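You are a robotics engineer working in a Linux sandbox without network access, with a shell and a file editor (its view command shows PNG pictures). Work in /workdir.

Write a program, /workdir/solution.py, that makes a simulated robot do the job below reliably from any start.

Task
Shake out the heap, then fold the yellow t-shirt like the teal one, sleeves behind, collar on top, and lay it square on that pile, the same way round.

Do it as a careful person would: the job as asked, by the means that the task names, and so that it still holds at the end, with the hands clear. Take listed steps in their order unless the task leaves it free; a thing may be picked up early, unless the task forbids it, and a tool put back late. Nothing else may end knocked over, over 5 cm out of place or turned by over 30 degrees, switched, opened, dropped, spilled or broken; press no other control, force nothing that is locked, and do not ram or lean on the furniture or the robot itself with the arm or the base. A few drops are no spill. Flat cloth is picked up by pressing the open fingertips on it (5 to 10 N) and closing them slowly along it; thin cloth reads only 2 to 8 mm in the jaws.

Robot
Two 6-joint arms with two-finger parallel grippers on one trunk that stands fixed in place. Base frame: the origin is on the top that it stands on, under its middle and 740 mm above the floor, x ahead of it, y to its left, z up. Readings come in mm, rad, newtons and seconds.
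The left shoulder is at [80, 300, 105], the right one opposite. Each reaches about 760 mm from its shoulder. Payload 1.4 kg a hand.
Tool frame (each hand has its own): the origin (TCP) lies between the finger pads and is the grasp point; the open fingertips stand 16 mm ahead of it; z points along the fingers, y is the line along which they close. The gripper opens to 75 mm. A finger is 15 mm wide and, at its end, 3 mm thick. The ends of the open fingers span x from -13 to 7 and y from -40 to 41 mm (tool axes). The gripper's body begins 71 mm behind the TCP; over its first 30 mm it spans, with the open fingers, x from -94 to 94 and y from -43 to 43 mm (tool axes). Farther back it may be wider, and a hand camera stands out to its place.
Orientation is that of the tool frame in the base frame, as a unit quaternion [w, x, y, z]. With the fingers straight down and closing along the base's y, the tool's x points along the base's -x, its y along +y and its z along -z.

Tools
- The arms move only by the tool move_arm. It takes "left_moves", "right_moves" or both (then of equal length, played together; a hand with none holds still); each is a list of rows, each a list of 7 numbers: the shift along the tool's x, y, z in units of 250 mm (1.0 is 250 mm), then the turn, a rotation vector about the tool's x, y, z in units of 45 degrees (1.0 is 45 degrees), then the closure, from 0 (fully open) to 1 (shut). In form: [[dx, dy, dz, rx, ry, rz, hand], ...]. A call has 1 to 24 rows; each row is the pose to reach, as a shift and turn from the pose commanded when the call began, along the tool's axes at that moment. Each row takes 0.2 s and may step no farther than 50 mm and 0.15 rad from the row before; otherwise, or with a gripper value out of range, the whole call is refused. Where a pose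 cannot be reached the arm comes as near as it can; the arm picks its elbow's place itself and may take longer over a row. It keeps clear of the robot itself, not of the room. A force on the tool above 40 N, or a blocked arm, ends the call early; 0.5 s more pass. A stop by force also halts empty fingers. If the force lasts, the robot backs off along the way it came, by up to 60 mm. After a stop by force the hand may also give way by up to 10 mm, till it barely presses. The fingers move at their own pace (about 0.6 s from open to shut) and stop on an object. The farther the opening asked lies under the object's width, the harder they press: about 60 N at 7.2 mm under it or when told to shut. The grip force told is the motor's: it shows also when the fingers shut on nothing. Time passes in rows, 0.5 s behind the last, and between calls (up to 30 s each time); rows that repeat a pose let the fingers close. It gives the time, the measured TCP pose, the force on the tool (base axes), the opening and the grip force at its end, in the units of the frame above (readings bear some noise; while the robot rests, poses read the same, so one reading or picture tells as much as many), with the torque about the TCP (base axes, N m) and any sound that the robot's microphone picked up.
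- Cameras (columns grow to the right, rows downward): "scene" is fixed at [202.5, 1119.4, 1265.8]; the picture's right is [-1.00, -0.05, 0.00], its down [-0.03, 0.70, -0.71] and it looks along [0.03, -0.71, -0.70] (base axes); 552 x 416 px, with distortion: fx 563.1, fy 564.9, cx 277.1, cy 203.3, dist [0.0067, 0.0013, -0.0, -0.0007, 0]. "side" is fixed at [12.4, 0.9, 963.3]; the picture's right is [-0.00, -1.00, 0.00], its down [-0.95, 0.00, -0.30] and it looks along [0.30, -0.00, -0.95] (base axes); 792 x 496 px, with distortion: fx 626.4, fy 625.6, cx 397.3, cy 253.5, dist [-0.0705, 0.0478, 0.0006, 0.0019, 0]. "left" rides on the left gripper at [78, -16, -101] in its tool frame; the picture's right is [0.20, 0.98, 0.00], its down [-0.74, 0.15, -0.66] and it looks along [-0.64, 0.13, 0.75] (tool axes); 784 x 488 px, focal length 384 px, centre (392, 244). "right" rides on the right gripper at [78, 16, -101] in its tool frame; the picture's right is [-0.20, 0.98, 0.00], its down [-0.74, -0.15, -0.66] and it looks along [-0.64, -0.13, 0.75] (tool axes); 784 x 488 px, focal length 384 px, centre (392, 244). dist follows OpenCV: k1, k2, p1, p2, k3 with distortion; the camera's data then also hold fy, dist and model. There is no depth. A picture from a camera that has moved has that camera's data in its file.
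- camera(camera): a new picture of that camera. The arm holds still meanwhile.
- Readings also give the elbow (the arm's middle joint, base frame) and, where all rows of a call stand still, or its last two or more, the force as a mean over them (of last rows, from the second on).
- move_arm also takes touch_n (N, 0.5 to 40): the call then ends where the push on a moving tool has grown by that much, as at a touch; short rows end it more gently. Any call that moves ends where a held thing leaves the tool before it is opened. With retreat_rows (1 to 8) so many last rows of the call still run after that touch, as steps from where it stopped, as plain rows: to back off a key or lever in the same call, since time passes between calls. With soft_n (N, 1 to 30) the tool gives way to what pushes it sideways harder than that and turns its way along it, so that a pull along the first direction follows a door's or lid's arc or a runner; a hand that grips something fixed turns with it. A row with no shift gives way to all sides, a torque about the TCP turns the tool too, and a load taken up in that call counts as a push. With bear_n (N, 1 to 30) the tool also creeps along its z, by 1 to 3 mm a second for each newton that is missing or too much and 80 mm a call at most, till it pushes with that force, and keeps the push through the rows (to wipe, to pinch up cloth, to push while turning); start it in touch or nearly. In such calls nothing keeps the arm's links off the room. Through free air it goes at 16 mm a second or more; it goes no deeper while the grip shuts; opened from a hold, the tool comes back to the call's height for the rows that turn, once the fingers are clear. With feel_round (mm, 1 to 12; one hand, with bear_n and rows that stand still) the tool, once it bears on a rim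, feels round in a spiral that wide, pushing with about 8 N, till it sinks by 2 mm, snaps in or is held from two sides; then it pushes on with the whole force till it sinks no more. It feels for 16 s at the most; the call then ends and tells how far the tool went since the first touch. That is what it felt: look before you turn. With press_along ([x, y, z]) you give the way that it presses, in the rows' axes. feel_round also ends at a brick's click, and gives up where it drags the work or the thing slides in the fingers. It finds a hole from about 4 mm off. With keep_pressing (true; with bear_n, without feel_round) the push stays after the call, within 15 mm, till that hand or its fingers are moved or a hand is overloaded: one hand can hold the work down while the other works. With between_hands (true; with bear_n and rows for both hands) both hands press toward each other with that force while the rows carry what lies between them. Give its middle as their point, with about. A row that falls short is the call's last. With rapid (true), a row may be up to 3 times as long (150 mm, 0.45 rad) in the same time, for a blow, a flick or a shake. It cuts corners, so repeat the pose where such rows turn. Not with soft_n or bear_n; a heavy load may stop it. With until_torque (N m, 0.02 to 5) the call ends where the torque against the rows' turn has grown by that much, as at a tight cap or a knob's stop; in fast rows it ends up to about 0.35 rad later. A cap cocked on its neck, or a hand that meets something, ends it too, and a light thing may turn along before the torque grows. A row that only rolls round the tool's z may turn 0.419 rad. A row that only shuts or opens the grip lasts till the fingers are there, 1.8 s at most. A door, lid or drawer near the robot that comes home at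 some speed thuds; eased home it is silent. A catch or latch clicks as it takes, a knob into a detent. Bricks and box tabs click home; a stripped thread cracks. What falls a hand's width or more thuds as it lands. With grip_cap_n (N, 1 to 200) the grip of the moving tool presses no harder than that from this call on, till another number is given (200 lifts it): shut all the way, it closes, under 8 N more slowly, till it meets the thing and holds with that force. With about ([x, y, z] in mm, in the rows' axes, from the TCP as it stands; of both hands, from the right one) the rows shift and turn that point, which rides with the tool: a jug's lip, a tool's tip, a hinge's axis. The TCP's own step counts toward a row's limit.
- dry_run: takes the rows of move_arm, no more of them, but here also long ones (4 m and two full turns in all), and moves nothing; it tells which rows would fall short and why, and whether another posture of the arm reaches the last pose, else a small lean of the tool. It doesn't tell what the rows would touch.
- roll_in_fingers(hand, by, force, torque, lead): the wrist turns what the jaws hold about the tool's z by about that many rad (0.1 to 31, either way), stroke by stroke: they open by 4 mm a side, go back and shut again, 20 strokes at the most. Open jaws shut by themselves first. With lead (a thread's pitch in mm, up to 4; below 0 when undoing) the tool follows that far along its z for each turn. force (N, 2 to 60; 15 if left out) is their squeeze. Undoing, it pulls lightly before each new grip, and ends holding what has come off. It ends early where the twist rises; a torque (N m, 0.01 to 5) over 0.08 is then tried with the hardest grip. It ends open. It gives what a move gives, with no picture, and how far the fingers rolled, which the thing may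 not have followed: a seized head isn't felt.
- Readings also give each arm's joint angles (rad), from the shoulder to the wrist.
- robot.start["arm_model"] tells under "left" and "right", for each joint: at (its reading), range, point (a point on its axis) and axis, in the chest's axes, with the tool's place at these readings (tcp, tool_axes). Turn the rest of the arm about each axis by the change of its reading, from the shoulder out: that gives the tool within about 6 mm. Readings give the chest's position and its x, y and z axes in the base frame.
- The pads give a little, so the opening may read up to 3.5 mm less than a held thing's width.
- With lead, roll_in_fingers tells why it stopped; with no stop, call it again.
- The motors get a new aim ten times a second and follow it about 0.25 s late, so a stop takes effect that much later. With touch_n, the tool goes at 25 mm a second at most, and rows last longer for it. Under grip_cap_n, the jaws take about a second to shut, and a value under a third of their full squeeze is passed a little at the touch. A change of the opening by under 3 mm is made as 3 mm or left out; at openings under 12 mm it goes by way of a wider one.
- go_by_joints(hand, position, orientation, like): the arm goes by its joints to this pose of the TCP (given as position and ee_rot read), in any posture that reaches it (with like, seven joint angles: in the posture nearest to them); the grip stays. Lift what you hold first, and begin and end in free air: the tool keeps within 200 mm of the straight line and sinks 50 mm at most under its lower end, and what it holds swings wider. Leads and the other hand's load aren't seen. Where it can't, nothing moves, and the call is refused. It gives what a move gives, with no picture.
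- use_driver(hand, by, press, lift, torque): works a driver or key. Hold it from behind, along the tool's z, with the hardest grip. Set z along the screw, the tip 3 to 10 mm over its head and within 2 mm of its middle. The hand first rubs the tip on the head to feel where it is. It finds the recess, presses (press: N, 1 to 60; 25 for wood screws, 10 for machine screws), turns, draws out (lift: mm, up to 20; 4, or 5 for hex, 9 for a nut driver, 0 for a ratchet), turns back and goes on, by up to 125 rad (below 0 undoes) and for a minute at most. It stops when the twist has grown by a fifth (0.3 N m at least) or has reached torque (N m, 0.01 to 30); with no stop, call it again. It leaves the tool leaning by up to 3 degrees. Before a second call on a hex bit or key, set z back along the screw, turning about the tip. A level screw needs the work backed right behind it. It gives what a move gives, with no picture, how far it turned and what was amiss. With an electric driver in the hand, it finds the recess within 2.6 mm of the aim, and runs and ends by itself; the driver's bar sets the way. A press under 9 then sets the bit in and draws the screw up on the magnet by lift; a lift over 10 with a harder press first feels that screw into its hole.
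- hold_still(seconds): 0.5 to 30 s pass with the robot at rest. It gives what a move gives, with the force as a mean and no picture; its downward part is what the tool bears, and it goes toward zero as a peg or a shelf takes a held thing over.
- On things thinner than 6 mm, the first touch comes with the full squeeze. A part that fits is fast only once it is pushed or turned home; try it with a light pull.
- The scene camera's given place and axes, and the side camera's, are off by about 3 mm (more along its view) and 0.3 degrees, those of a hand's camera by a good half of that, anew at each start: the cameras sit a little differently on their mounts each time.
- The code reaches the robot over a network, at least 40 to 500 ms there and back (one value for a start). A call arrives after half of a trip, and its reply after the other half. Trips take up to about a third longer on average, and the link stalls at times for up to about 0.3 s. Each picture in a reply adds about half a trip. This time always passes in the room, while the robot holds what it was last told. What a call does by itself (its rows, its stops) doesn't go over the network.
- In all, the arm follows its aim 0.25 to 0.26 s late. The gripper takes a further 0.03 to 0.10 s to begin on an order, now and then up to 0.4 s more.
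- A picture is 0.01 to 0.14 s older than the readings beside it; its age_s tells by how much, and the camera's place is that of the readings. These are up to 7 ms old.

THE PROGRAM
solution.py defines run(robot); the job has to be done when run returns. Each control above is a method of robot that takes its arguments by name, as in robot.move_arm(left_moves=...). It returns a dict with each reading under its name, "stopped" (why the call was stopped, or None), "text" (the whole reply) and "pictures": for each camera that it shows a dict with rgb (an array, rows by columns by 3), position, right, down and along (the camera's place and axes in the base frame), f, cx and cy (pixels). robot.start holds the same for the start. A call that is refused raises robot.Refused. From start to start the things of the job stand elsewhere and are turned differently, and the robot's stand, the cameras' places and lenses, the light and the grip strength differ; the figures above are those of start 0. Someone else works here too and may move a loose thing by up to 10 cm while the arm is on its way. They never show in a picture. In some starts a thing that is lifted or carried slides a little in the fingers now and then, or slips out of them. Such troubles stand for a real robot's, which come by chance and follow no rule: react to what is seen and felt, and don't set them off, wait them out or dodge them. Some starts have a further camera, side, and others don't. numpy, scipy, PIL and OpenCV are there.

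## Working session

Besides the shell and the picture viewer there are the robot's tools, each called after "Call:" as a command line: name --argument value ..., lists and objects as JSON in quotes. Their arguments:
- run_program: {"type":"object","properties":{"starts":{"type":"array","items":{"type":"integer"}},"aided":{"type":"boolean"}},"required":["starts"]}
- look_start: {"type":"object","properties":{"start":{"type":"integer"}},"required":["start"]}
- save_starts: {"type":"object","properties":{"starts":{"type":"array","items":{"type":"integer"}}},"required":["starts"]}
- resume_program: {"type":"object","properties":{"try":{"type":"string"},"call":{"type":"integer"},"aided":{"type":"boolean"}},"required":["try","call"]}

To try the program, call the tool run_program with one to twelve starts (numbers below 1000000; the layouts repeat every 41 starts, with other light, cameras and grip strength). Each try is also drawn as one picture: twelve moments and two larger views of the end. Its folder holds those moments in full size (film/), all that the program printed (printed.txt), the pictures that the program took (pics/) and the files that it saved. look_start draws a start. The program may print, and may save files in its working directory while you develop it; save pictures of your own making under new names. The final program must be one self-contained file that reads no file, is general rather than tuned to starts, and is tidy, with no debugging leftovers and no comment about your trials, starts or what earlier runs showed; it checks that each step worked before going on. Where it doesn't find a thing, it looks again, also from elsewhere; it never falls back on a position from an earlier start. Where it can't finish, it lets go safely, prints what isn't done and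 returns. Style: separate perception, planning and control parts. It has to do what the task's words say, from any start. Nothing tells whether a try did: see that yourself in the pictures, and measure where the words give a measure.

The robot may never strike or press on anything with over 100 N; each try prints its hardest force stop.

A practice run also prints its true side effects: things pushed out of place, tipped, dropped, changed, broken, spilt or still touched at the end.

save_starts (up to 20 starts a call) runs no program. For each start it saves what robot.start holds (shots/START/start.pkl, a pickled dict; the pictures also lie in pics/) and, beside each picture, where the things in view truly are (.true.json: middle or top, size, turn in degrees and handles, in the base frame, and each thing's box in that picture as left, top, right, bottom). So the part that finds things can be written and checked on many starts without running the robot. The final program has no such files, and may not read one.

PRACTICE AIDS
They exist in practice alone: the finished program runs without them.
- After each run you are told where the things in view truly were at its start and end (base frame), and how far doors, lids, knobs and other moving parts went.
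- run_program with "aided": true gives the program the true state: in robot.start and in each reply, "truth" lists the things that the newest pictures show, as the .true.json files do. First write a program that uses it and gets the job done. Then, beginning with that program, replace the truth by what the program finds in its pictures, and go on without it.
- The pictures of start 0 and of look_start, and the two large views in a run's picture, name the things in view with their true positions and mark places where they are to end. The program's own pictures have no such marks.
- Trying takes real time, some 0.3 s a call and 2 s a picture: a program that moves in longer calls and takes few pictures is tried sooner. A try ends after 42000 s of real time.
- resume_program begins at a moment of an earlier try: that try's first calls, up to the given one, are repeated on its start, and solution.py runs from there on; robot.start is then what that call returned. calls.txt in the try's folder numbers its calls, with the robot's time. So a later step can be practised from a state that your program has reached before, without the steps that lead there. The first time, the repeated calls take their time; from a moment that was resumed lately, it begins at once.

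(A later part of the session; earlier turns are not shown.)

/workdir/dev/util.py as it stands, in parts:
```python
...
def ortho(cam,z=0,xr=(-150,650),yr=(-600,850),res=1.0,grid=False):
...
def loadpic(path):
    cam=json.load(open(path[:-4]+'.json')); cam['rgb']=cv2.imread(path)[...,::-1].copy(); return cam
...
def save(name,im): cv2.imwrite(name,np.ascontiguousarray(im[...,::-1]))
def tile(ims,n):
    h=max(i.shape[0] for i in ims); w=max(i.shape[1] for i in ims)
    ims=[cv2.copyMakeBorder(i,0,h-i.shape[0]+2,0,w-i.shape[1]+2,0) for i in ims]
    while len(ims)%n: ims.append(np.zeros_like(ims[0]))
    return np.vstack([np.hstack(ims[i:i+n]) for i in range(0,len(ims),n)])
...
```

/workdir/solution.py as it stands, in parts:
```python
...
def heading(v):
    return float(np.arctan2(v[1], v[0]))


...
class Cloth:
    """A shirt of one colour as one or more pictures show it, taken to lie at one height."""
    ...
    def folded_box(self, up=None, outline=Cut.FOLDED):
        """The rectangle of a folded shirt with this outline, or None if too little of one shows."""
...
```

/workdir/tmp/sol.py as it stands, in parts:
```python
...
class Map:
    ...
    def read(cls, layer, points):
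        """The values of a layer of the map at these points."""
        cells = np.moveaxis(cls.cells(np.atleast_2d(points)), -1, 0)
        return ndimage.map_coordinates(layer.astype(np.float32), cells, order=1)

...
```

Call:
run_program --starts '[209,418,829,1651,3294,6576,13137,26259,52501,104982,209943,419865]'

```text
start 209: the program ran to its end; ended at 541 s after 231 calls; force stops 0; side effects: none; picture: runs/067_start209/film.png
truly, at the start (base frame, mm): yellow t-shirt middle [327.0, -239.0, 32.0], its own corners (two of the hem, then the upper outer ends) [[406.0, -235.0, 1.0], [334.0, -244.0, 1.0], [278.0, -141.0, 1.0], [382.0, -316.0, 1.0]], the middle of its top edge [243.0, -217.0, 5.0], 21% lying open; folded teal t-shirt middle [299.0, 368.0, 31.0], turned 82.0 degrees; folded red t-shirt middle [301.0, 370.0, 10.0], turned 79.0 degrees
truly, at the end (base frame, mm): yellow t-shirt middle [331.0, 358.0, 55.0], its own corners (two of the hem, then the upper outer ends) [[237.0, 313.0, 45.0], [244.0, 435.0, 53.0], [286.0, 338.0, 65.0], [283.0, 369.0, 59.0]], the middle of its top edge [213.0, 360.0, 43.0], 29% lying open; folded teal t-shirt middle [313.0, 360.0, 31.0], turned 87.0 degrees; folded red t-shirt middle [312.0, 354.0, 10.0], turned 84.0 degrees
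The yellow t-shirt lies folded on the pile.

start 418: the program ran to its end; ended at 619 s after 274 calls; force stops 0; side effects: none; picture: runs/067_start418/film.png
truly, at the start (base frame, mm): yellow t-shirt middle [333.0, -221.0, 32.0], its own corners (two of the hem, then the upper outer ends) [[254.0, -225.0, 1.0], [326.0, -216.0, 1.0], [382.0, -319.0, 1.0], [278.0, -144.0, 1.0]], the middle of its top edge [417.0, -243.0, 5.0], 20% lying open; folded teal t-shirt middle [300.0, 417.0, 31.0], turned 68.0 degrees; folded red t-shirt middle [301.0, 409.0, 10.0], turned 66.0 degrees
truly, at the end (base frame, mm): yellow t-shirt middle [319.0, 426.0, 55.0], its own corners (two of the hem, then the upper outer ends) [[216.0, 410.0, 44.0], [268.0, 488.0, 44.0], [290.0, 431.0, 64.0], [271.0, 438.0, 59.0]], the middle of its top edge [206.0, 474.0, 43.0], 28% lying open; folded teal t-shirt middle [307.0, 423.0, 31.0], turned 73.0 degrees; folded red t-shirt middle [307.0, 412.0, 10.0], turned 73.0 degrees; iron cord middle [-226.0, 550.0, 176.0]
The yellow t-shirt lies folded on the pile.

start 829: the program ran to its end; ended at 594 s after 272 calls; force stops 0; side effects: none; picture: runs/067_start829/film.png
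truly, at the start (base frame, mm): yellow t-shirt middle [333.0, -221.0, 32.0], its own corners (two of the hem, then the upper outer ends) [[254.0, -225.0, 1.0], [326.0, -216.0, 1.0], [382.0, -319.0, 1.0], [278.0, -144.0, 1.0]], the middle of its top edge [417.0, -243.0, 5.0], 20% lying open; folded teal t-shirt middle [284.0, 352.0, 31.0], turned 119.0 degrees; folded red t-shirt middle [288.0, 353.0, 10.0], turned 117.0 degrees
truly, at the end (base frame, mm): yellow t-shirt middle [314.0, 327.0, 54.0], its own corners (two of the hem, then the upper outer ends) [[257.0, 233.0, 46.0], [212.0, 351.0, 46.0], [272.0, 287.0, 64.0], [269.0, 321.0, 58.0]], the middle of its top edge [208.0, 270.0, 43.0], 29% lying open; folded teal t-shirt middle [301.0, 327.0, 31.0], turned 114.0 degrees; folded red t-shirt middle [306.0, 322.0, 10.0], turned 112.0 degrees; linen press plug middle [-172.0, 500.0, 220.0], turned -90.0 degrees; iron cord middle [-226.0, 550.0, 176.0]
Not done: the pile is not back in its place (pushing doesn't bring it there).

start 1651: the program ran to its end; ended at 510 s after 228 calls; force stops 0; side effects: none; picture: runs/067_start1651/film.png
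truly, at the start (base frame, mm): yellow t-shirt middle [327.0, -239.0, 32.0], its own corners (two of the hem, then the upper outer ends) [[406.0, -235.0, 1.0], [334.0, -244.0, 1.0], [278.0, -141.0, 1.0], [382.0, -316.0, 1.0]], the middle of its top edge [243.0, -217.0, 5.0], 21% lying open; folded teal t-shirt middle [283.0, 356.0, 31.0], turned 108.0 degrees; folded red t-shirt middle [285.0, 350.0, 10.0], turned 106.0 degrees
truly, at the end (base frame, mm): yellow t-shirt middle [306.0, 356.0, 53.0], its own corners (two of the hem, then the upper outer ends) [[246.0, 251.0, 46.0], [193.0, 384.0, 45.0], [293.0, 339.0, 64.0], [260.0, 343.0, 52.0]], the middle of its top edge [196.0, 304.0, 43.0], 30% lying open; folded red t-shirt middle [294.0, 345.0, 10.0], turned 111.0 degrees
The yellow t-shirt lies folded on the pile.

start 3294: the program ran to its end; ended at 618 s after 292 calls; force stops 0; side effects: none; picture: runs/067_start3294/film.png
truly, at the start (base frame, mm): yellow t-shirt middle [333.0, -121.0, 32.0], its own corners (two of the hem, then the upper outer ends) [[254.0, -125.0, 1.0], [326.0, -116.0, 1.0], [382.0, -219.0, 1.0], [278.0, -44.0, 1.0]], the middle of its top edge [417.0, -143.0, 5.0], 20% lying open; folded red t-shirt middle [191.0, 536.0, 10.0], turned 73.0 degrees; folded teal t-shirt middle [189.0, 538.0, 31.0], turned 76.0 degrees
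truly, at the end (base frame, mm): yellow t-shirt middle [201.0, 548.0, 54.0], its own corners (two of the hem, then the upper outer ends) [[96.0, 492.0, 49.0], [125.0, 621.0, 45.0], [211.0, 550.0, 48.0], [146.0, 553.0, 57.0]], the middle of its top edge [80.0, 556.0, 43.0], 28% lying open; folded teal t-shirt middle [193.0, 548.0, 31.0], turned 81.0 degrees; folded red t-shirt middle [194.0, 542.0, 10.0], turned 78.0 degrees; linen press plug middle [-172.0, 600.0, 220.0], turned -90.0 degrees; iron cord middle [-226.0, 650.0, 176.0]; linen press cord middle [-246.0, 508.0, 134.0]
The yellow t-shirt lies folded on the pile.

start 6576: the program ran to its end; ended at 477 s after 213 calls; force stops 0; side effects: none; picture: runs/067_start6576/film.png
truly, at the start (base frame, mm): yellow t-shirt middle [327.0, -239.0, 32.0], its own corners (two of the hem, then the upper outer ends) [[406.0, -235.0, 1.0], [334.0, -244.0, 1.0], [278.0, -141.0, 1.0], [382.0, -316.0, 1.0]], the middle of its top edge [243.0, -217.0, 5.0], 21% lying open; folded teal t-shirt middle [340.0, 322.0, 31.0], turned 70.0 degrees; folded red t-shirt middle [341.0, 315.0, 10.0], turned 67.0 degrees
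truly, at the end (base frame, mm): yellow t-shirt middle [360.0, 310.0, 53.0], its own corners (two of the hem, then the upper outer ends) [[264.0, 276.0, 46.0], [288.0, 368.0, 48.0], [331.0, 339.0, 58.0], [281.0, 280.0, 56.0]], the middle of its top edge [239.0, 339.0, 43.0], 29% lying open; folded teal t-shirt middle [351.0, 319.0, 31.0], turned 79.0 degrees; folded red t-shirt middle [351.0, 315.0, 10.0], turned 78.0 degrees
The yellow t-shirt lies folded on the pile.

start 13137: the program ran to its end; ended at 610 s after 294 calls; force stops 0; side effects: none; picture: runs/067_start13137/film.png
truly, at the start (base frame, mm): yellow t-shirt middle [333.0, -121.0, 32.0], its own corners (two of the hem, then the upper outer ends) [[254.0, -125.0, 1.0], [326.0, -116.0, 1.0], [382.0, -219.0, 1.0], [278.0, -44.0, 1.0]], the middle of its top edge [417.0, -143.0, 5.0], 20% lying open; folded red t-shirt middle [214.0, 533.0, 10.0], turned 67.0 degrees; folded teal t-shirt middle [213.0, 540.0, 31.0], turned 70.0 degrees
truly, at the end (base frame, mm): yellow t-shirt middle [244.0, 549.0, 55.0], its own corners (two of the hem, then the upper outer ends) [[136.0, 516.0, 46.0], [172.0, 622.0, 45.0], [247.0, 539.0, 61.0], [210.0, 579.0, 58.0]], the middle of its top edge [127.0, 576.0, 43.0], 28% lying open; folded teal t-shirt middle [224.0, 559.0, 31.0], turned 72.0 degrees; folded red t-shirt middle [223.0, 549.0, 10.0], turned 70.0 degrees; iron cord middle [-226.0, 650.0, 176.0]; linen press cord middle [-246.0, 508.0, 134.0]
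The yellow t-shirt lies folded on the pile.

start 26259: the program ran to its end; ended at 605 s after 289 calls; force stops 0; side effects: child pile was pushed out of place; picture: runs/067_start26259/film.png
truly, at the start (base frame, mm): yellow t-shirt middle [333.0, -121.0, 32.0], its own corners (two of the hem, then the upper outer ends) [[254.0, -125.0, 1.0], [326.0, -116.0, 1.0], [382.0, -219.0, 1.0], [278.0, -44.0, 1.0]], the middle of its top edge [417.0, -143.0, 5.0], 20% lying open; folded red t-shirt middle [218.0, 528.0, 10.0], turned 109.0 degrees; folded teal t-shirt middle [216.0, 532.0, 31.0], turned 112.0 degrees
truly, at the end (base frame, mm): yellow t-shirt middle [224.0, 538.0, 54.0], its own corners (two of the hem, then the upper outer ends) [[189.0, 426.0, 46.0], [112.0, 559.0, 46.0], [194.0, 522.0, 68.0], [171.0, 507.0, 61.0]], the middle of its top edge [117.0, 476.0, 43.0], 30% lying open; folded red t-shirt middle [280.0, 553.0, 10.0], turned 115.0 degrees
The yellow t-shirt lies folded on the pile.

start 52501: the program ran to its end; ended at 545 s after 256 calls; force stops 0; side effects: none; picture: runs/067_start52501/film.png
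truly, at the start (base frame, mm): yellow t-shirt middle [327.0, -239.0, 32.0], its own corners (two of the hem, then the upper outer ends) [[406.0, -235.0, 1.0], [334.0, -244.0, 1.0], [278.0, -141.0, 1.0], [382.0, -316.0, 1.0]], the middle of its top edge [243.0, -217.0, 5.0], 21% lying open; folded teal t-shirt middle [287.0, 423.0, 31.0], turned 71.0 degrees; folded red t-shirt middle [289.0, 417.0, 10.0], turned 69.0 degrees
truly, at the end (base frame, mm): yellow t-shirt middle [315.0, 414.0, 54.0], its own corners (two of the hem, then the upper outer ends) [[200.0, 374.0, 47.0], [256.0, 530.0, 27.0], [266.0, 440.0, 62.0], [295.0, 442.0, 48.0]], the middle of its top edge [203.0, 438.0, 43.0], 29% lying open; folded teal t-shirt middle [304.0, 412.0, 31.0], turned 76.0 degrees; folded red t-shirt middle [300.0, 403.0, 10.0], turned 74.0 degrees
The yellow t-shirt lies folded on the pile.

start 104982: the program ran to its end; ended at 939 s after 422 calls; force stops 1, the hardest at 60 N; side effects: none; picture: runs/067_start104982/film.png
truly, at the start (base frame, mm): yellow t-shirt middle [327.0, -239.0, 32.0], its own corners (two of the hem, then the upper outer ends) [[406.0, -235.0, 1.0], [334.0, -244.0, 1.0], [278.0, -141.0, 1.0], [382.0, -316.0, 1.0]], the middle of its top edge [243.0, -217.0, 5.0], 21% lying open; folded teal t-shirt middle [337.0, 322.0, 31.0], turned 117.0 degrees; folded red t-shirt middle [340.0, 322.0, 10.0], turned 114.0 degrees
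truly, at the end (base frame, mm): yellow t-shirt middle [360.0, 323.0, 54.0], its own corners (two of the hem, then the upper outer ends) [[308.0, 236.0, 47.0], [257.0, 344.0, 49.0], [291.0, 315.0, 57.0], [318.0, 294.0, 64.0]], the middle of its top edge [253.0, 264.0, 43.0], 30% lying open; folded teal t-shirt middle [348.0, 321.0, 31.0], turned 116.0 degrees; folded red t-shirt middle [357.0, 313.0, 10.0], turned 111.0 degrees; iron cord middle [-226.0, 550.0, 176.0]
The yellow t-shirt lies folded on the pile.

start 209943: the program ran to its end; ended at 608 s after 280 calls; force stops 0; side effects: none; picture: runs/067_start209943/film.png
truly, at the start (base frame, mm): yellow t-shirt middle [327.0, -139.0, 32.0], its own corners (two of the hem, then the upper outer ends) [[406.0, -135.0, 1.0], [334.0, -144.0, 1.0], [278.0, -41.0, 1.0], [382.0, -216.0, 1.0]], the middle of its top edge [243.0, -117.0, 5.0], 21% lying open; folded red t-shirt middle [246.0, 563.0, 10.0], turned 68.0 degrees; folded teal t-shirt middle [244.0, 570.0, 31.0], turned 70.0 degrees
truly, at the end (base frame, mm): yellow t-shirt middle [260.0, 553.0, 54.0], its own corners (two of the hem, then the upper outer ends) [[151.0, 517.0, 46.0], [188.0, 649.0, 51.0], [234.0, 603.0, 50.0], [215.0, 578.0, 58.0]], the middle of its top edge [145.0, 583.0, 43.0], 29% lying open; folded teal t-shirt middle [250.0, 555.0, 31.0], turned 75.0 degrees; folded red t-shirt middle [249.0, 550.0, 10.0], turned 72.0 degrees; linen press cord middle [-246.0, 508.0, 134.0]
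The yellow t-shirt lies folded on the pile.

start 419865: the program ran to its end; ended at 496 s after 230 calls; force stops 0; side effects: none; picture: runs/067_start419865/film.png
truly, at the start (base frame, mm): yellow t-shirt middle [333.0, -221.0, 32.0], its own corners (two of the hem, then the upper outer ends) [[254.0, -225.0, 1.0], [326.0, -216.0, 1.0], [382.0, -319.0, 1.0], [278.0, -144.0, 1.0]], the middle of its top edge [417.0, -243.0, 5.0], 20% lying open; folded teal t-shirt middle [260.0, 313.0, 31.0], turned 97.0 degrees; folded red t-shirt middle [260.0, 306.0, 10.0], turned 94.0 degrees
truly, at the end (base frame, mm): yellow t-shirt middle [281.0, 320.0, 54.0], its own corners (two of the hem, then the upper outer ends) [[201.0, 244.0, 49.0], [183.0, 381.0, 47.0], [218.0, 348.0, 55.0], [222.0, 313.0, 50.0]], the middle of its top edge [163.0, 303.0, 43.0], 29% lying open; folded teal t-shirt middle [271.0, 322.0, 31.0], turned 97.0 degrees; folded red t-shirt middle [269.0, 306.0, 10.0], turned 97.0 degrees; linen press plug middle [-172.0, 500.0, 220.0], turned -90.0 degrees; iron plug middle [-172.0, 500.0, 340.0], turned -90.0 degrees; iron cord middle [-226.0, 550.0, 176.0]
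The yellow t-shirt lies folded on the pile.
```

```bash
cd /workdir; ls runs/067_start26259/pics | tail -12; tail -75 runs/067_start26259/calls.txt | cut -c1-110 | head -20; cat tmp/end3.py; cat dev/view.py | head -30
```

```text
306_side.json
306_side.png
309_side.json
309_side.png
323_side.json
323_side.png
326_side.json
326_side.png
329_side.json
329_side.png
332_side.json
332_side.png
215 484.6 s move_arm
216 485.8 s move_arm
217 487.0 s move_arm
218 489.7 s move_arm
219 489.8 s camera
220 494.4 s move_arm
221 495.6 s move_arm
222 495.8 s camera
223 498.5 s move_arm
224 500.8 s move_arm
225 501.8 s move_arm
226 502.6 s move_arm
227 503.5 s move_arm
228 504.6 s move_arm
229 505.6 s move_arm
230 506.8 s move_arm
231 510.3 s move_arm
232 510.5 s camera
233 515.1 s move_arm
234 516.4 s move_arm
import sys; sys.path.insert(0,'/workdir/dev')
from view import *
ims=[]
for r in runs(sys.argv[1]):
    S=shots(r); L=open(r+'/log.txt').read()
    k=[i for i,o in enumerate(S) if o['plan'].startswith('pat') and o['kind']=='LOOK']
    m=re.search(r'STRAYS \S+ pile \((\S+), (\S+), (\S+)\)',L)
    if not k or not m: continue
    o=dict(S[k[0]],own=None); res=0.85; xr,yr=(240,550),(10,320)
    im=draw(o,res,xr=xr,yr=yr,z=54); x,y,a=map(float,m.groups()); a=np.radians(a); R=np.array([[np.cos(a),np.sin(a)],[-np.sin(a),np.cos(a)]])
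    P=np.array([[1,1],[1,-1],[-1,-1],[-1,1]])*[114.5,94.5]@R+[x,y]
    cv2.polylines(im,[np.int32(np.c_[(yr[1]-P[:,1])/res,(xr[1]-P[:,0])/res])],True,(255,0,255),1,cv2.LINE_AA); ims.append(im)
save('/workdir/tmp/a.png',tile(ims,4))
"""python3 dev/view.py RUNGLOB COLS [slice] [res] [kind]: the parked looks of tries, labelled with the plan before each"""
import sys,re,os; sys.path.insert(0,'/workdir/dev')
from util import *
def shots(run):
    fs=[f for f in sorted(glob.glob(f'{run}/pics/*_side.png')) if not os.path.basename(f).startswith('000')]
    L=open(f'{run}/log.txt').read().split('\n'); out=[]; plan='start'
    for i,l in enumerate(L):
        if l.startswith('PLAN'): plan=l.split()[1]
        if l.startswith(('pinch False','follow False','MOVED')) or (l.startswith('PLAN') and l.split()[2:3]==['False']): plan+='!'+l[0]
        m=re.match(r'#(\d+) .*cam side open=(\S+) top=(\S+) own=(.*) neck=(.*)',l)
        if m: out.append(dict(n=int(m[1]),own=eval(m[4]),neck=eval(m[5]),plan=plan,kind=L[i+1].split(' ')[0] if L[i+1][:4] in('LOOK','PILE') else 'hover'))
    for f,o in zip(fs[len(fs)-len(out):],out): o['f']=f; o['run']=run.split('start')[-1]
    return out
def draw(o,res,xr=(70,590),yr=(-400,290),z=5):
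    im=ortho(loadpic(o['f']),z=z,xr=xr,yr=yr,res=res).copy()
    if o['own']:
        for p,c in zip(o['own']+[o['neck']],[(255,0,0)]*2+[(0,0,255)]*2+[(0,160,0)]): cv2.circle(im,(int((yr[1]-p[1])/res),int((xr[1]-p[0])/res)),3,c,1,cv2.LINE_AA)
    cv2.putText(im,f"{o['run']} #{o['n']} {o['plan']}",(2,11),0,0.42,(0,0,0),1,cv2.LINE_AA); return im
def runs(pat): return [r for p in pat.split(',') for r in sorted(glob.glob(f'/workdir/runs/{p}')) if os.path.exists(r+'/log.txt')]
if __name__=='__main__':
    n=int(sys.argv[2]); sl=eval('slice('+sys.argv[3]+')'); res=float(sys.argv[4]); ims=[]
    for run in runs(sys.argv[1]):
        S=[o for o in shots(run) if o['kind']=='LOOK']
        if len(sys.argv)>5:
            k=[i for i,o in enumerate(S) if o['plan'].startswith(('side','corner','sleeve'))]
            row=[draw(o,res,yr=(-250,250)) for o in (S[k[0]-1:] if k else [])[sl]]
        else: row=[draw(o,res) for o in S[sl]]
        ims+=row
        if len(sys.argv)<=6:
            while row and len(ims)%n: ims.append(np.zeros_like(row[0]))
```

View /workdir/runs/067_start26259/film.png

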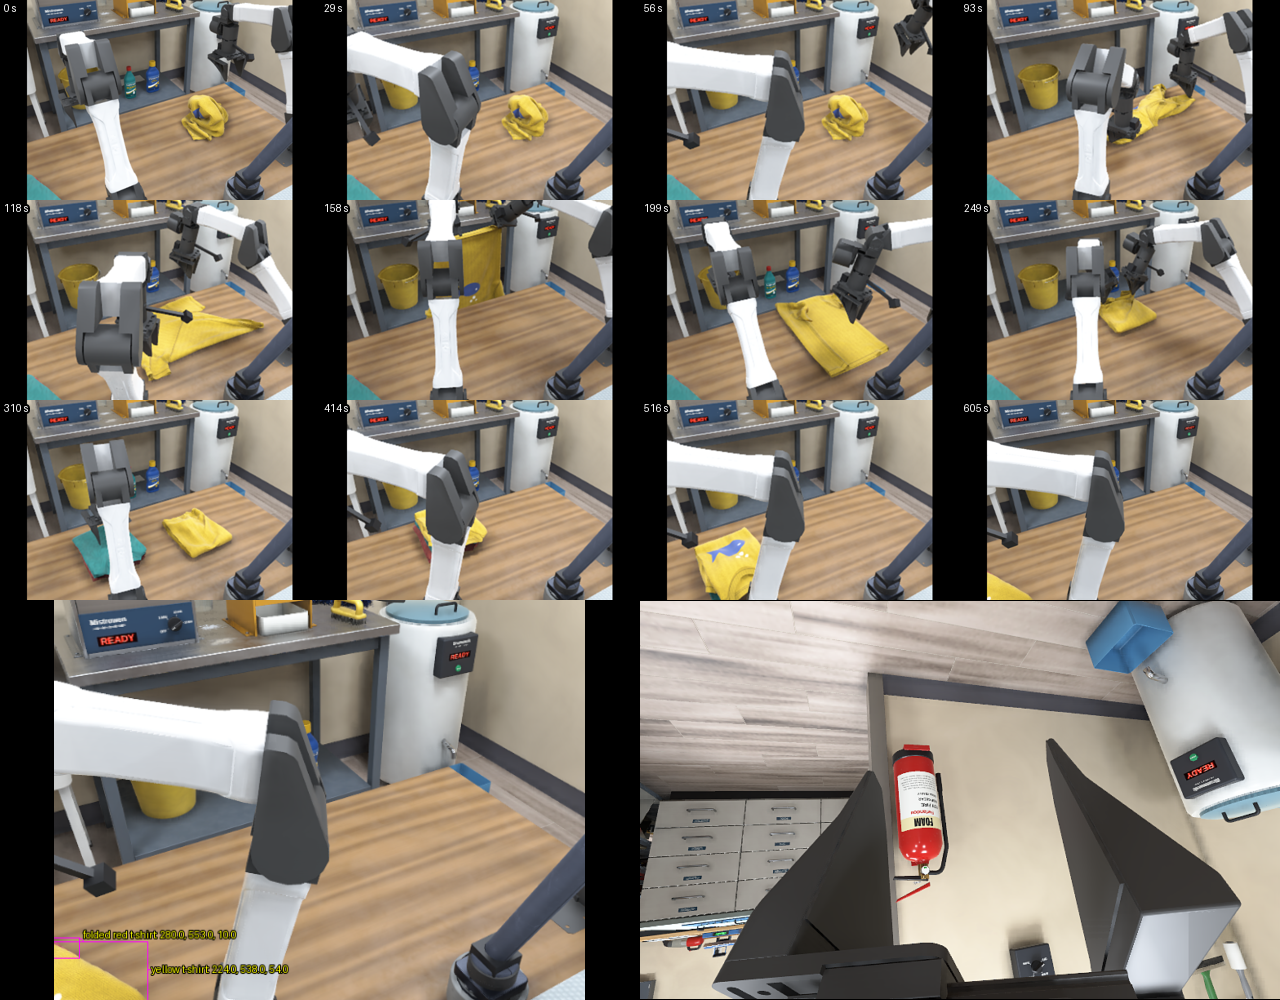

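```bash
cd /workdir && cat > tmp/back.py <<'E'
"""the last N side pictures of a try, on the plane z"""
import sys,os; sys.path.insert(0,'/workdir/dev')
from util import *
d=glob.glob('/workdir/runs/'+sys.argv[1])[0]; sl=eval('slice('+sys.argv[2]+')'); res=float(sys.argv[3]); ims=[]
xr,yr=eval(sys.argv[5]) if len(sys.argv)>5 else ((60,560),(20,700))
for f in sorted(glob.glob(d+'/pics/*_side.png'))[sl]:
    im=ortho(loadpic(f),z=30,xr=xr,yr=yr,res=res).copy(); cv2.putText(im,os.path.basename(f)[:3],(2,12),0,0.45,(255,0,255),1,cv2.LINE_AA); ims.append(im)
save('/workdir/tmp/a.png',tile(ims,int(sys.argv[4])))
E
python3 tmp/back.py 067_start26259 "-24,None,2" 1.8 4; grep -n "" runs/067_start26259/calls.txt | sed -n '170,290p' | awk '{printf "%s:%s%s ", $1, $2, ($4=="camera"?"C":"")}' | sed 's/[0-9]*:\([0-9]*:\)/\1/g'; ls runs/067_start26259/pics/*side.png | tail -24 | xargs -n1 basename | cut -c1-3 | tr '\n' ' '
```

```text
170:409.1 171:409.3C 172:413.9 173:415.2 174:415.3C 175:419.0 176:420.9 177:423.1 178:424.1 179:425.0 180:426.1 181:427.2 182:428.2 183:429.2 184:430.3 185:431.6 186:435.6 187:441.0 188:442.9 189:443.0C 190:447.6 191:448.9 192:449.1C 193:452.6 194:454.2 195:455.1 196:456.1 197:457.2 198:458.2 199:459.3 200:460.3 201:461.6 202:464.4 203:464.6C 204:469.2 205:470.4 206:470.5C 207:474.4 208:476.3 209:478.5 210:479.6 211:480.4 212:481.5 213:482.5 214:483.6 215:484.6 216:485.8 217:487.0 218:489.7 219:489.8C 220:494.4 221:495.6 222:495.8C 223:498.5 224:500.8 225:501.8 226:502.6 227:503.5 228:504.6 229:505.6 230:506.8 231:510.3 232:510.5C 233:515.1 234:516.4 235:516.5C 236:520.6 237:522.3 238:524.5 239:525.4 240:526.2 241:527.2 242:528.3 243:529.4 244:530.4 245:531.5 246:532.5 247:533.6 248:534.8 249:538.6 250:538.7C 251:543.3 252:544.6 253:544.8C 254:547.1 255:549.3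 256:550.4 257:551.2 258:552.1 259:552.9 260:553.9 261:555.2 262:559.5 263:559.6C 264:564.2 265:565.5 266:565.6C 267:569.5 268:570.9 269:573.1 270:574.0 271:574.8 272:575.9 273:577.0 274:578.0 275:579.1 276:580.1 277:581.4 278:585.8 279:586.0C 280:590.5 281:591.8 282:591.9C 283:596.8 284:598.0 285:598.1C 286:602.7 287:603.9 288:604.0C 289:605.0 178 180 182 185 194 198 208 212 228 231 243 246 260 263 273 277 292 296 306 309 323 326 329 332 
```

View /workdir/tmp/a.png

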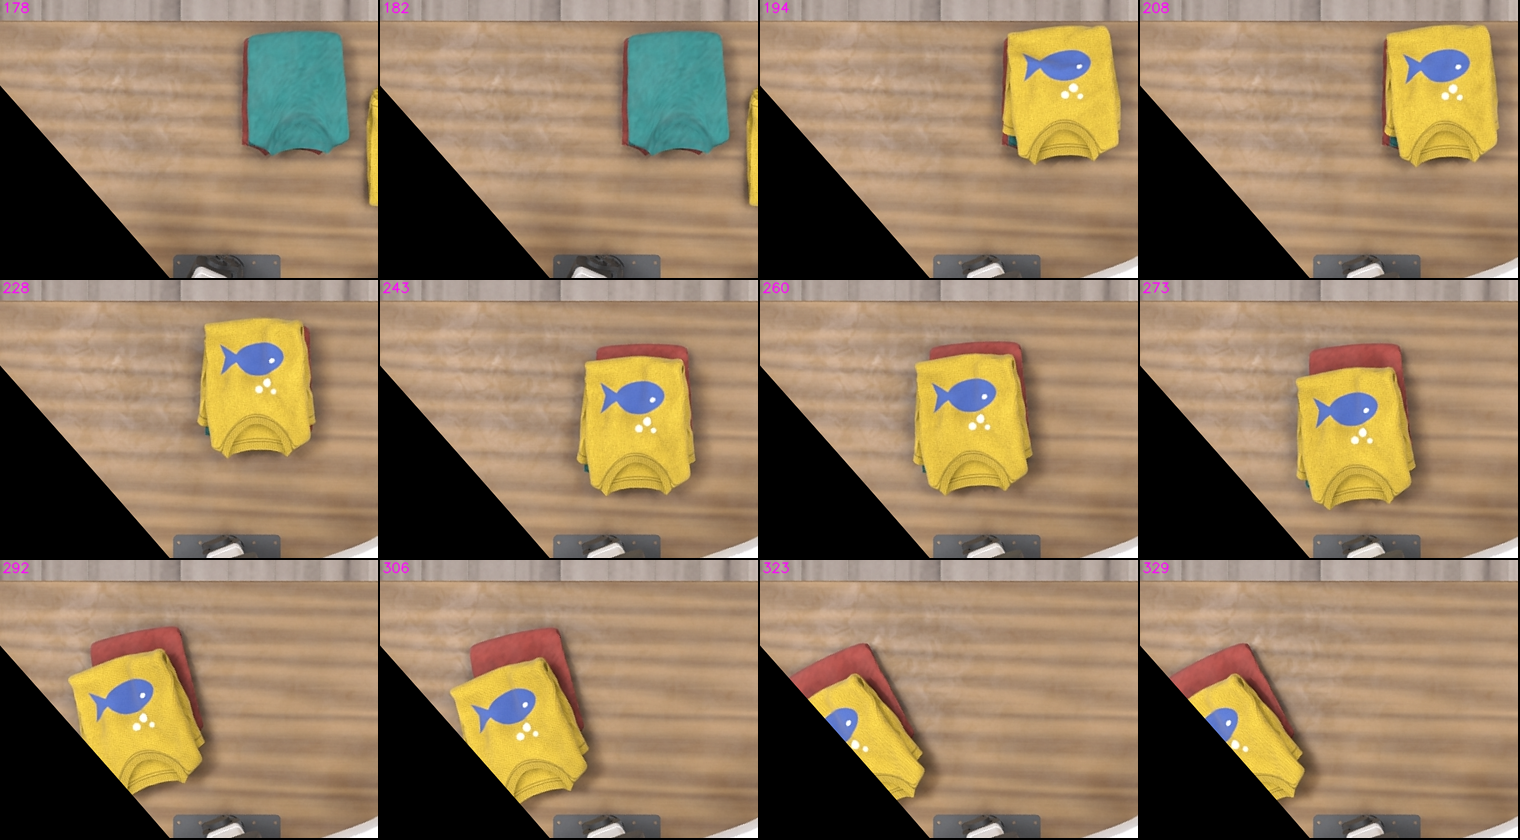

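```bash
cd /workdir && cat > tmp/gl.py <<'E'
import glob,re,sys,numpy as np
for d in sorted(glob.glob('runs/'+sys.argv[1])):
    L=open(d+'/log.txt').read().split('\n'); off=None; cur=None; felt=False
    for l in L:
        if l.startswith('STROKE push'):
            if cur: print(cur,'?')
            cur=None; m=re.findall(r"-?\d+",l); st=[int(x) for x in m[:6]]; felt=False
        if l.startswith('feel'): felt=True
        if l.startswith('GLIDE'):
            ahead=abs(st[3]-st[0])>abs(st[4]-st[1])
            if ahead==(sys.argv[2]=='a'): cur=f"{d[-3:]} {st[:2]}>{st[3]-st[0]},{st[4]-st[1]} {'felt' if felt else 'BLIND'} "+l[6:]
        if l.startswith('TRUE') and 'teal' in l and 'red' in l:
            T={t[0]:t for t in eval(l[5:])}; o=np.subtract(T['red'][1],T['teal'][1])
            if cur: print(cur,'| red',off.astype(int).tolist(),o.astype(int).tolist()); cur=None
            off=o
E
python3 tmp/gl.py "06[56]*" a | sed 's/lean /L/; s/ of /\//' | cut -c1-150; cat dev/e24.py
```

```text
153 [364, 244]>-50,-2 felt l 1 L0 4/5 2/-2 13/-0 15/0 18/2 24/-1 | red [2, -7] [3, -7]
153 [345, 242]>-30,-1 felt l 1 L0 5/5 15/-1 5/-0 13/1 15/2 15/1 22/-0 | red [3, -7] [2, -7]
153 [344, 376]>-24,4 felt l 1 L0 4/4 16/-0 6/1 13/1 14/2 22/0 | red [0, -8] [0, -8]
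154 [383, 279]>-18,0 BLIND l 0 L4 4/4 20/0 3/1 11/-0 13/1 22/-1 | red [-1, -4] [-1, -3]
154 [373, 413]>-16,0 BLIND l 0 L4 4/4 19/-1 3/1 12/1 14/0 23/-1 | red [-2, -7] [-1, -7]
155 [360, 272]>-68,-5 felt l -1 L0 6/6 11/-1 7/1 14/2 13/0 13/0 14/0 22/-1 | red [1, -6] [-1, -7]
156 [373, 279]>-113,-6 BLIND l 0 L0 7/7 17/-1 7/1 11/1 12/2 13/1 14/-0 13/0 20/-0 | red [-1, -7] [-1, -7]
156 [241, 557]>-36,-5 felt l 3 L8 5/5 14/-0 7/1 11/0 14/1 13/1 22/-1 | red [-3, -12] [-4, -12]
157 [364, 278]>-105,-7 felt l -3 L0 7/7 16/-1 3/-0 12/1 15/1 15/1 14/0 13/1 19/0 | red [-3, -8] [-3, -8]
157 [294, 543]>-55,11 felt l -2 L8 5/5 16/-0 3/0 11/0 14/1 15/1 22/-0 | red [-4, -4] [-3, -5]
158 [371, 241]>-114,-3 BLIND l 0 L4 6/7 18/-1 3/-1 13/2 15/2 17/2 18/3 17/1 | red [0, -5] [5, -9]
158 [290, 283]>-33,-2 felt l -3 L8 5/5 10/-2 12/0 15/2 16/2 17/3 18/-0 | red [4, -9] [4, -10]
158 [285, 501]>-73,9 felt l -3 L8 6/6 11/0 9/-0 14/1 14/0 14/1 14/1 20/-1 | red [5, -5] [5, -5]
159 [375, 278]>-46,1 BLIND l 0 L7 5/5 17/-2 5/2 12/-0 16/1 18/3 20/-1 | red [-2, -8] [5, -8]
160 [373, 241]>-110,-3 BLIND l 0 L0 6/7 19/-0 2/1 12/1 15/1 16/4 17/2 20/-0 | red [-1, -3] [2, -6]
160 [283, 275]>-18,-2 felt l -3 L8 4/4 9/-1 11/1 13/0 13/1 19/-0 | red [3, -7] [3, -7]
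161 [407, 252]>-25,2 BLIND l 0 L7 4/4 16/-1 3/1 13/1 16/1 23/-2 | red [-2, -3] [4, -4]
162 [356, 272]>-41,-2 felt l 0 L0 5/5 13/-1 5/-1 13/0 15/1 16/2 22/-0 | red [0, -7] [0, -7]
163 [369, 278]>-111,-5 BLIND l 0 L0 5/7 17/-1 3/1 13/-0 15/2 17/1 20/-1 | red [-1, -10] [1, -10]
163 [324, 275]>-65,-4 felt l -3 L8 6/6 12/-1 8/0 13/-0 14/1 14/1 14/1 20/-0 | red [1, -10] [3, -10]
163 [271, 486]>-39,2 felt l -2 L8 5/5 12/-1 9/0 12/0 14/0 14/0 21/-0 | red [2, -7] [1, -6]
164 [356, 269]>-85,-1 felt l 4 L0 4/6 13/-0 8/0 15/1 17/1 23/-1 | red [-2, -5] [2, -5]
164 [337, 268]>-67,-1 felt l 4 L0 6/6 12/-1 9/0 12/0 14/1 14/1 14/0 21/-1 | red [2, -5] [2, -4]
164 [279, 413]>-22,-2 felt l 3 L8 4/4 13/-1 4/-0 11/1 14/1 21/-0 | red [0, -10] [0, -10]
165 [346, 274]>-29,0 felt l -2 L0 4/4 17/0 4/-1 12/0 13/2 20/-1 | red [-1, -1] [-2, -2]
165 [352, 386]>-21,7 felt l -1 L8 4/4 7/-1 12/0 14/1 17/2 22/-1 | red [-2, -6] [-1, -6]
166 [374, 245]>-94,-3 BLIND l 0 L4 6/7 18/-1 2/0 12/2 15/0 16/2 17/2 20/-0 | red [-2, -7] [3, -8]
166 [314, 242]>-35,0 felt l -1 L8 4/5 5/-2 12/0 15/2 17/3 24/-1 | red [3, -8] [3, -8]
166 [302, 241]>-24,0 felt l -1 L8 4/4 13/-1 7/-0 13/-0 13/1 22/-0 | red [3, -8] [4, -6]
166 [285, 318]>-19,0 felt l -1 L8 4/4 10/0 11/-1 13/2 16/3 21/-0 | red [3, -6] [4, -6]
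166 [275, 426]>-18,-1 felt l -1 L8 4/4 10/-1 10/1 13/1 13/1 22/-1 | red [1, -9] [2, -8]
167 [366, 242]>-82,-2 felt l -3 L4 5/6 13/-1 8/0 14/0 16/2 17/2 20/-1 | red [1, -3] [3, -5]
167 [308, 281]>-23,-3 felt l -3 L8 4/4 13/0 8/0 13/2 13/1 22/-1 | red [2, -8] [1, -8]
169 [356, 274]>-98,-2 felt l -2 L0 7/7 16/-1 5/0 12/0 13/0 13/0 15/-0 14/0 20/-0 | red [-3, -4] [-2, -5]
169 [244, 516]>-28,-4 felt l -1 L8 4/4 11/-1 8/1 13/1 14/1 21/-0 | red [-5, -12] [-5, -13]
170 [356, 270]>-17,-1 felt l -1 L0 4/4 17/-1 4/0 12/0 15/1 23/-1 | red [-1, -7] [0, -7]
170 [344, 372]>-15,0 felt l -2 L0 4/4 15/1 6/-0 12/0 15/1 21/-2 | red [-2, -9] [-1, -9]
171 [364, 270]>-33,-1 felt l -2 L0 5/5 15/-0 3/-0 12/1 14/0 14/0 22/0 | red [2, -6] [1, -6]
174 [407, 257]>-23,2 BLIND l 0 L13 4/4 15/-1 1/0 13/0 18/1 25/-2 | red [-2, -4] [7, -5]
176 [348, 266]>-44,1 felt l -2 L0 5/5 12/-2 8/1 12/0 13/0 16/1 22/-2 | red [2, -8] [2, -6]
177 [410, 251]>-54,5 BLIND l 0 L13 4/5 16/-2 5/0 13/2 18/1 23/-1 | red [-3, -12] [6, -13]
177 [386, 257]>-33,4 BLIND l 0 L10 4/5 18/-0 2/1 14/1 18/2 22/-2 | red [6, -13] [7, -12]
177 [375, 260]>-24,4 BLIND l 0 L7 4/4 17/1 4/0 13/-0 18/2 22/-1 | red [7, -12] [6, -11]
177 [356, 320]>-19,-2 felt l -1 L0 4/4 9/0 10/-0 15/2 18/2 22/-0 | red [8, -21] [8, -21]
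179 [369, 246]>-62,-2 BLIND l 0 L0 6/6 19/-0 2/-1 12/2 15/2 16/2 17/3 18/-1 | red [1, -7] [4, -10]
179 [316, 320]>-15,-2 felt l -4 L8 4/4 12/-1 7/1 13/1 14/0 23/-1 | red [3, -14] [3, -13]
182 [372, 243]>-115,-3 BLIND l 0 L0 6/7 18/-0 4/0 10/1 11/0 14/1 17/1 23/-1 | red [-1, -3] [0, -4]
182 [291, 242]>-33,-1 felt l -2 L8 5/5 12/-1 9/0 13/1 12/0 14/0 21/-0 | red [0, -4] [0, -4]
182 [268, 523]>-51,6 felt l -2 L8 5/5 12/-0 9/-0 13/0 13/0 14/1 20/-0 | red [-2, -1] [-1, -2]
184 [370, 272]>-113,-5 BLIND l 0 L0 6/7 16/-1 3/-1 13/2 16/1 17/2 18/2 17/0 | red [-4, -7] [1, -9]
184 [297, 265]>-39,-2 felt l -1 L8 5/5 9/-1 11/0 14/1 16/2 18/3 20/-0 | red [1, -9] [2, -9]
184 [301, 503]>-48,13 felt l -1 L8 5/5 16/-1 7/0 12/0 16/2 19/3 17/-0 | red [1, -9] [0, -9]
def _do(job):
    job.calibrate(); job.pile=job.home=job.find_pile()
    job.shift_pile(job.shifting.draw, job.shifting.working_place(job.home)); log('FETCHED',_pb(job.pile),_pb(job.home))
    job.return_pile(); a=job.body.arms['left']; q=np.minimum(job.pile.middle,(400,520)); job.hands.survey('left',[a.stance(at_height(q,165.0),a.bearing(q),OPEN)]); log('TRUE',_teal(job))
Job.do=_do
Job.wind_up=lambda s: None
```

```bash
cd /workdir && python3 tmp/back.py 067_start829 "-20,None,2" 1.8 4; cp tmp/a.png tmp/b.png; cat > tmp/t.py <<'E'
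import sys; sys.path[:0]=['/workdir/dev','/workdir']
from util import *
import solution as S
fs=sorted(glob.glob('/workdir/runs/067_start829/pics/*_side.png')); P=[loadpic(f) for f in fs]
pb=lambda b: b and (np.round(b.middle).tolist(),round(np.degrees(S.heading(-b.up))))
for i in range(len(fs)-1):
    c=S.Cloth(P[i:i+2],S.is_teal,36.0)
    if i>14 and c.area>20000: print(fs[i][-12:-9],pb(c.folded_box()),end='; ')
E
python3 tmp/t.py; echo; grep -v move_arm runs/067_start104982/calls.txt | grep -v camera | tr '\n' ';'; python3 tmp/back.py 067_start104982 "0,None" 3.6 9 "(60,590),(-400,290)"
```

```text
165 ([379.0, 163.0], 19); 180 ([379.0, 163.0], 19); 184 ([382.0, 157.0], 13); 192 ([409.0, 164.0], 9); 195 ([409.0, 164.0], 9); 197 ([409.0, 164.0], 9); 199 ([409.0, 164.0], 9); 202 ([409.0, 164.0], 9); 
2 3.4 s go_by_joints;3 4.3 s go_by_joints;117 275.8 s go_by_joints;118 276.7 s go_by_joints;134 306.9 s go_by_joints;156 355.6 s go_by_joints;157 356.5 s go_by_joints;165 373.1 s go_by_joints;166 374.0 s go_by_joints;174 389.8 s go_by_joints;175 390.7 s go_by_joints;
```

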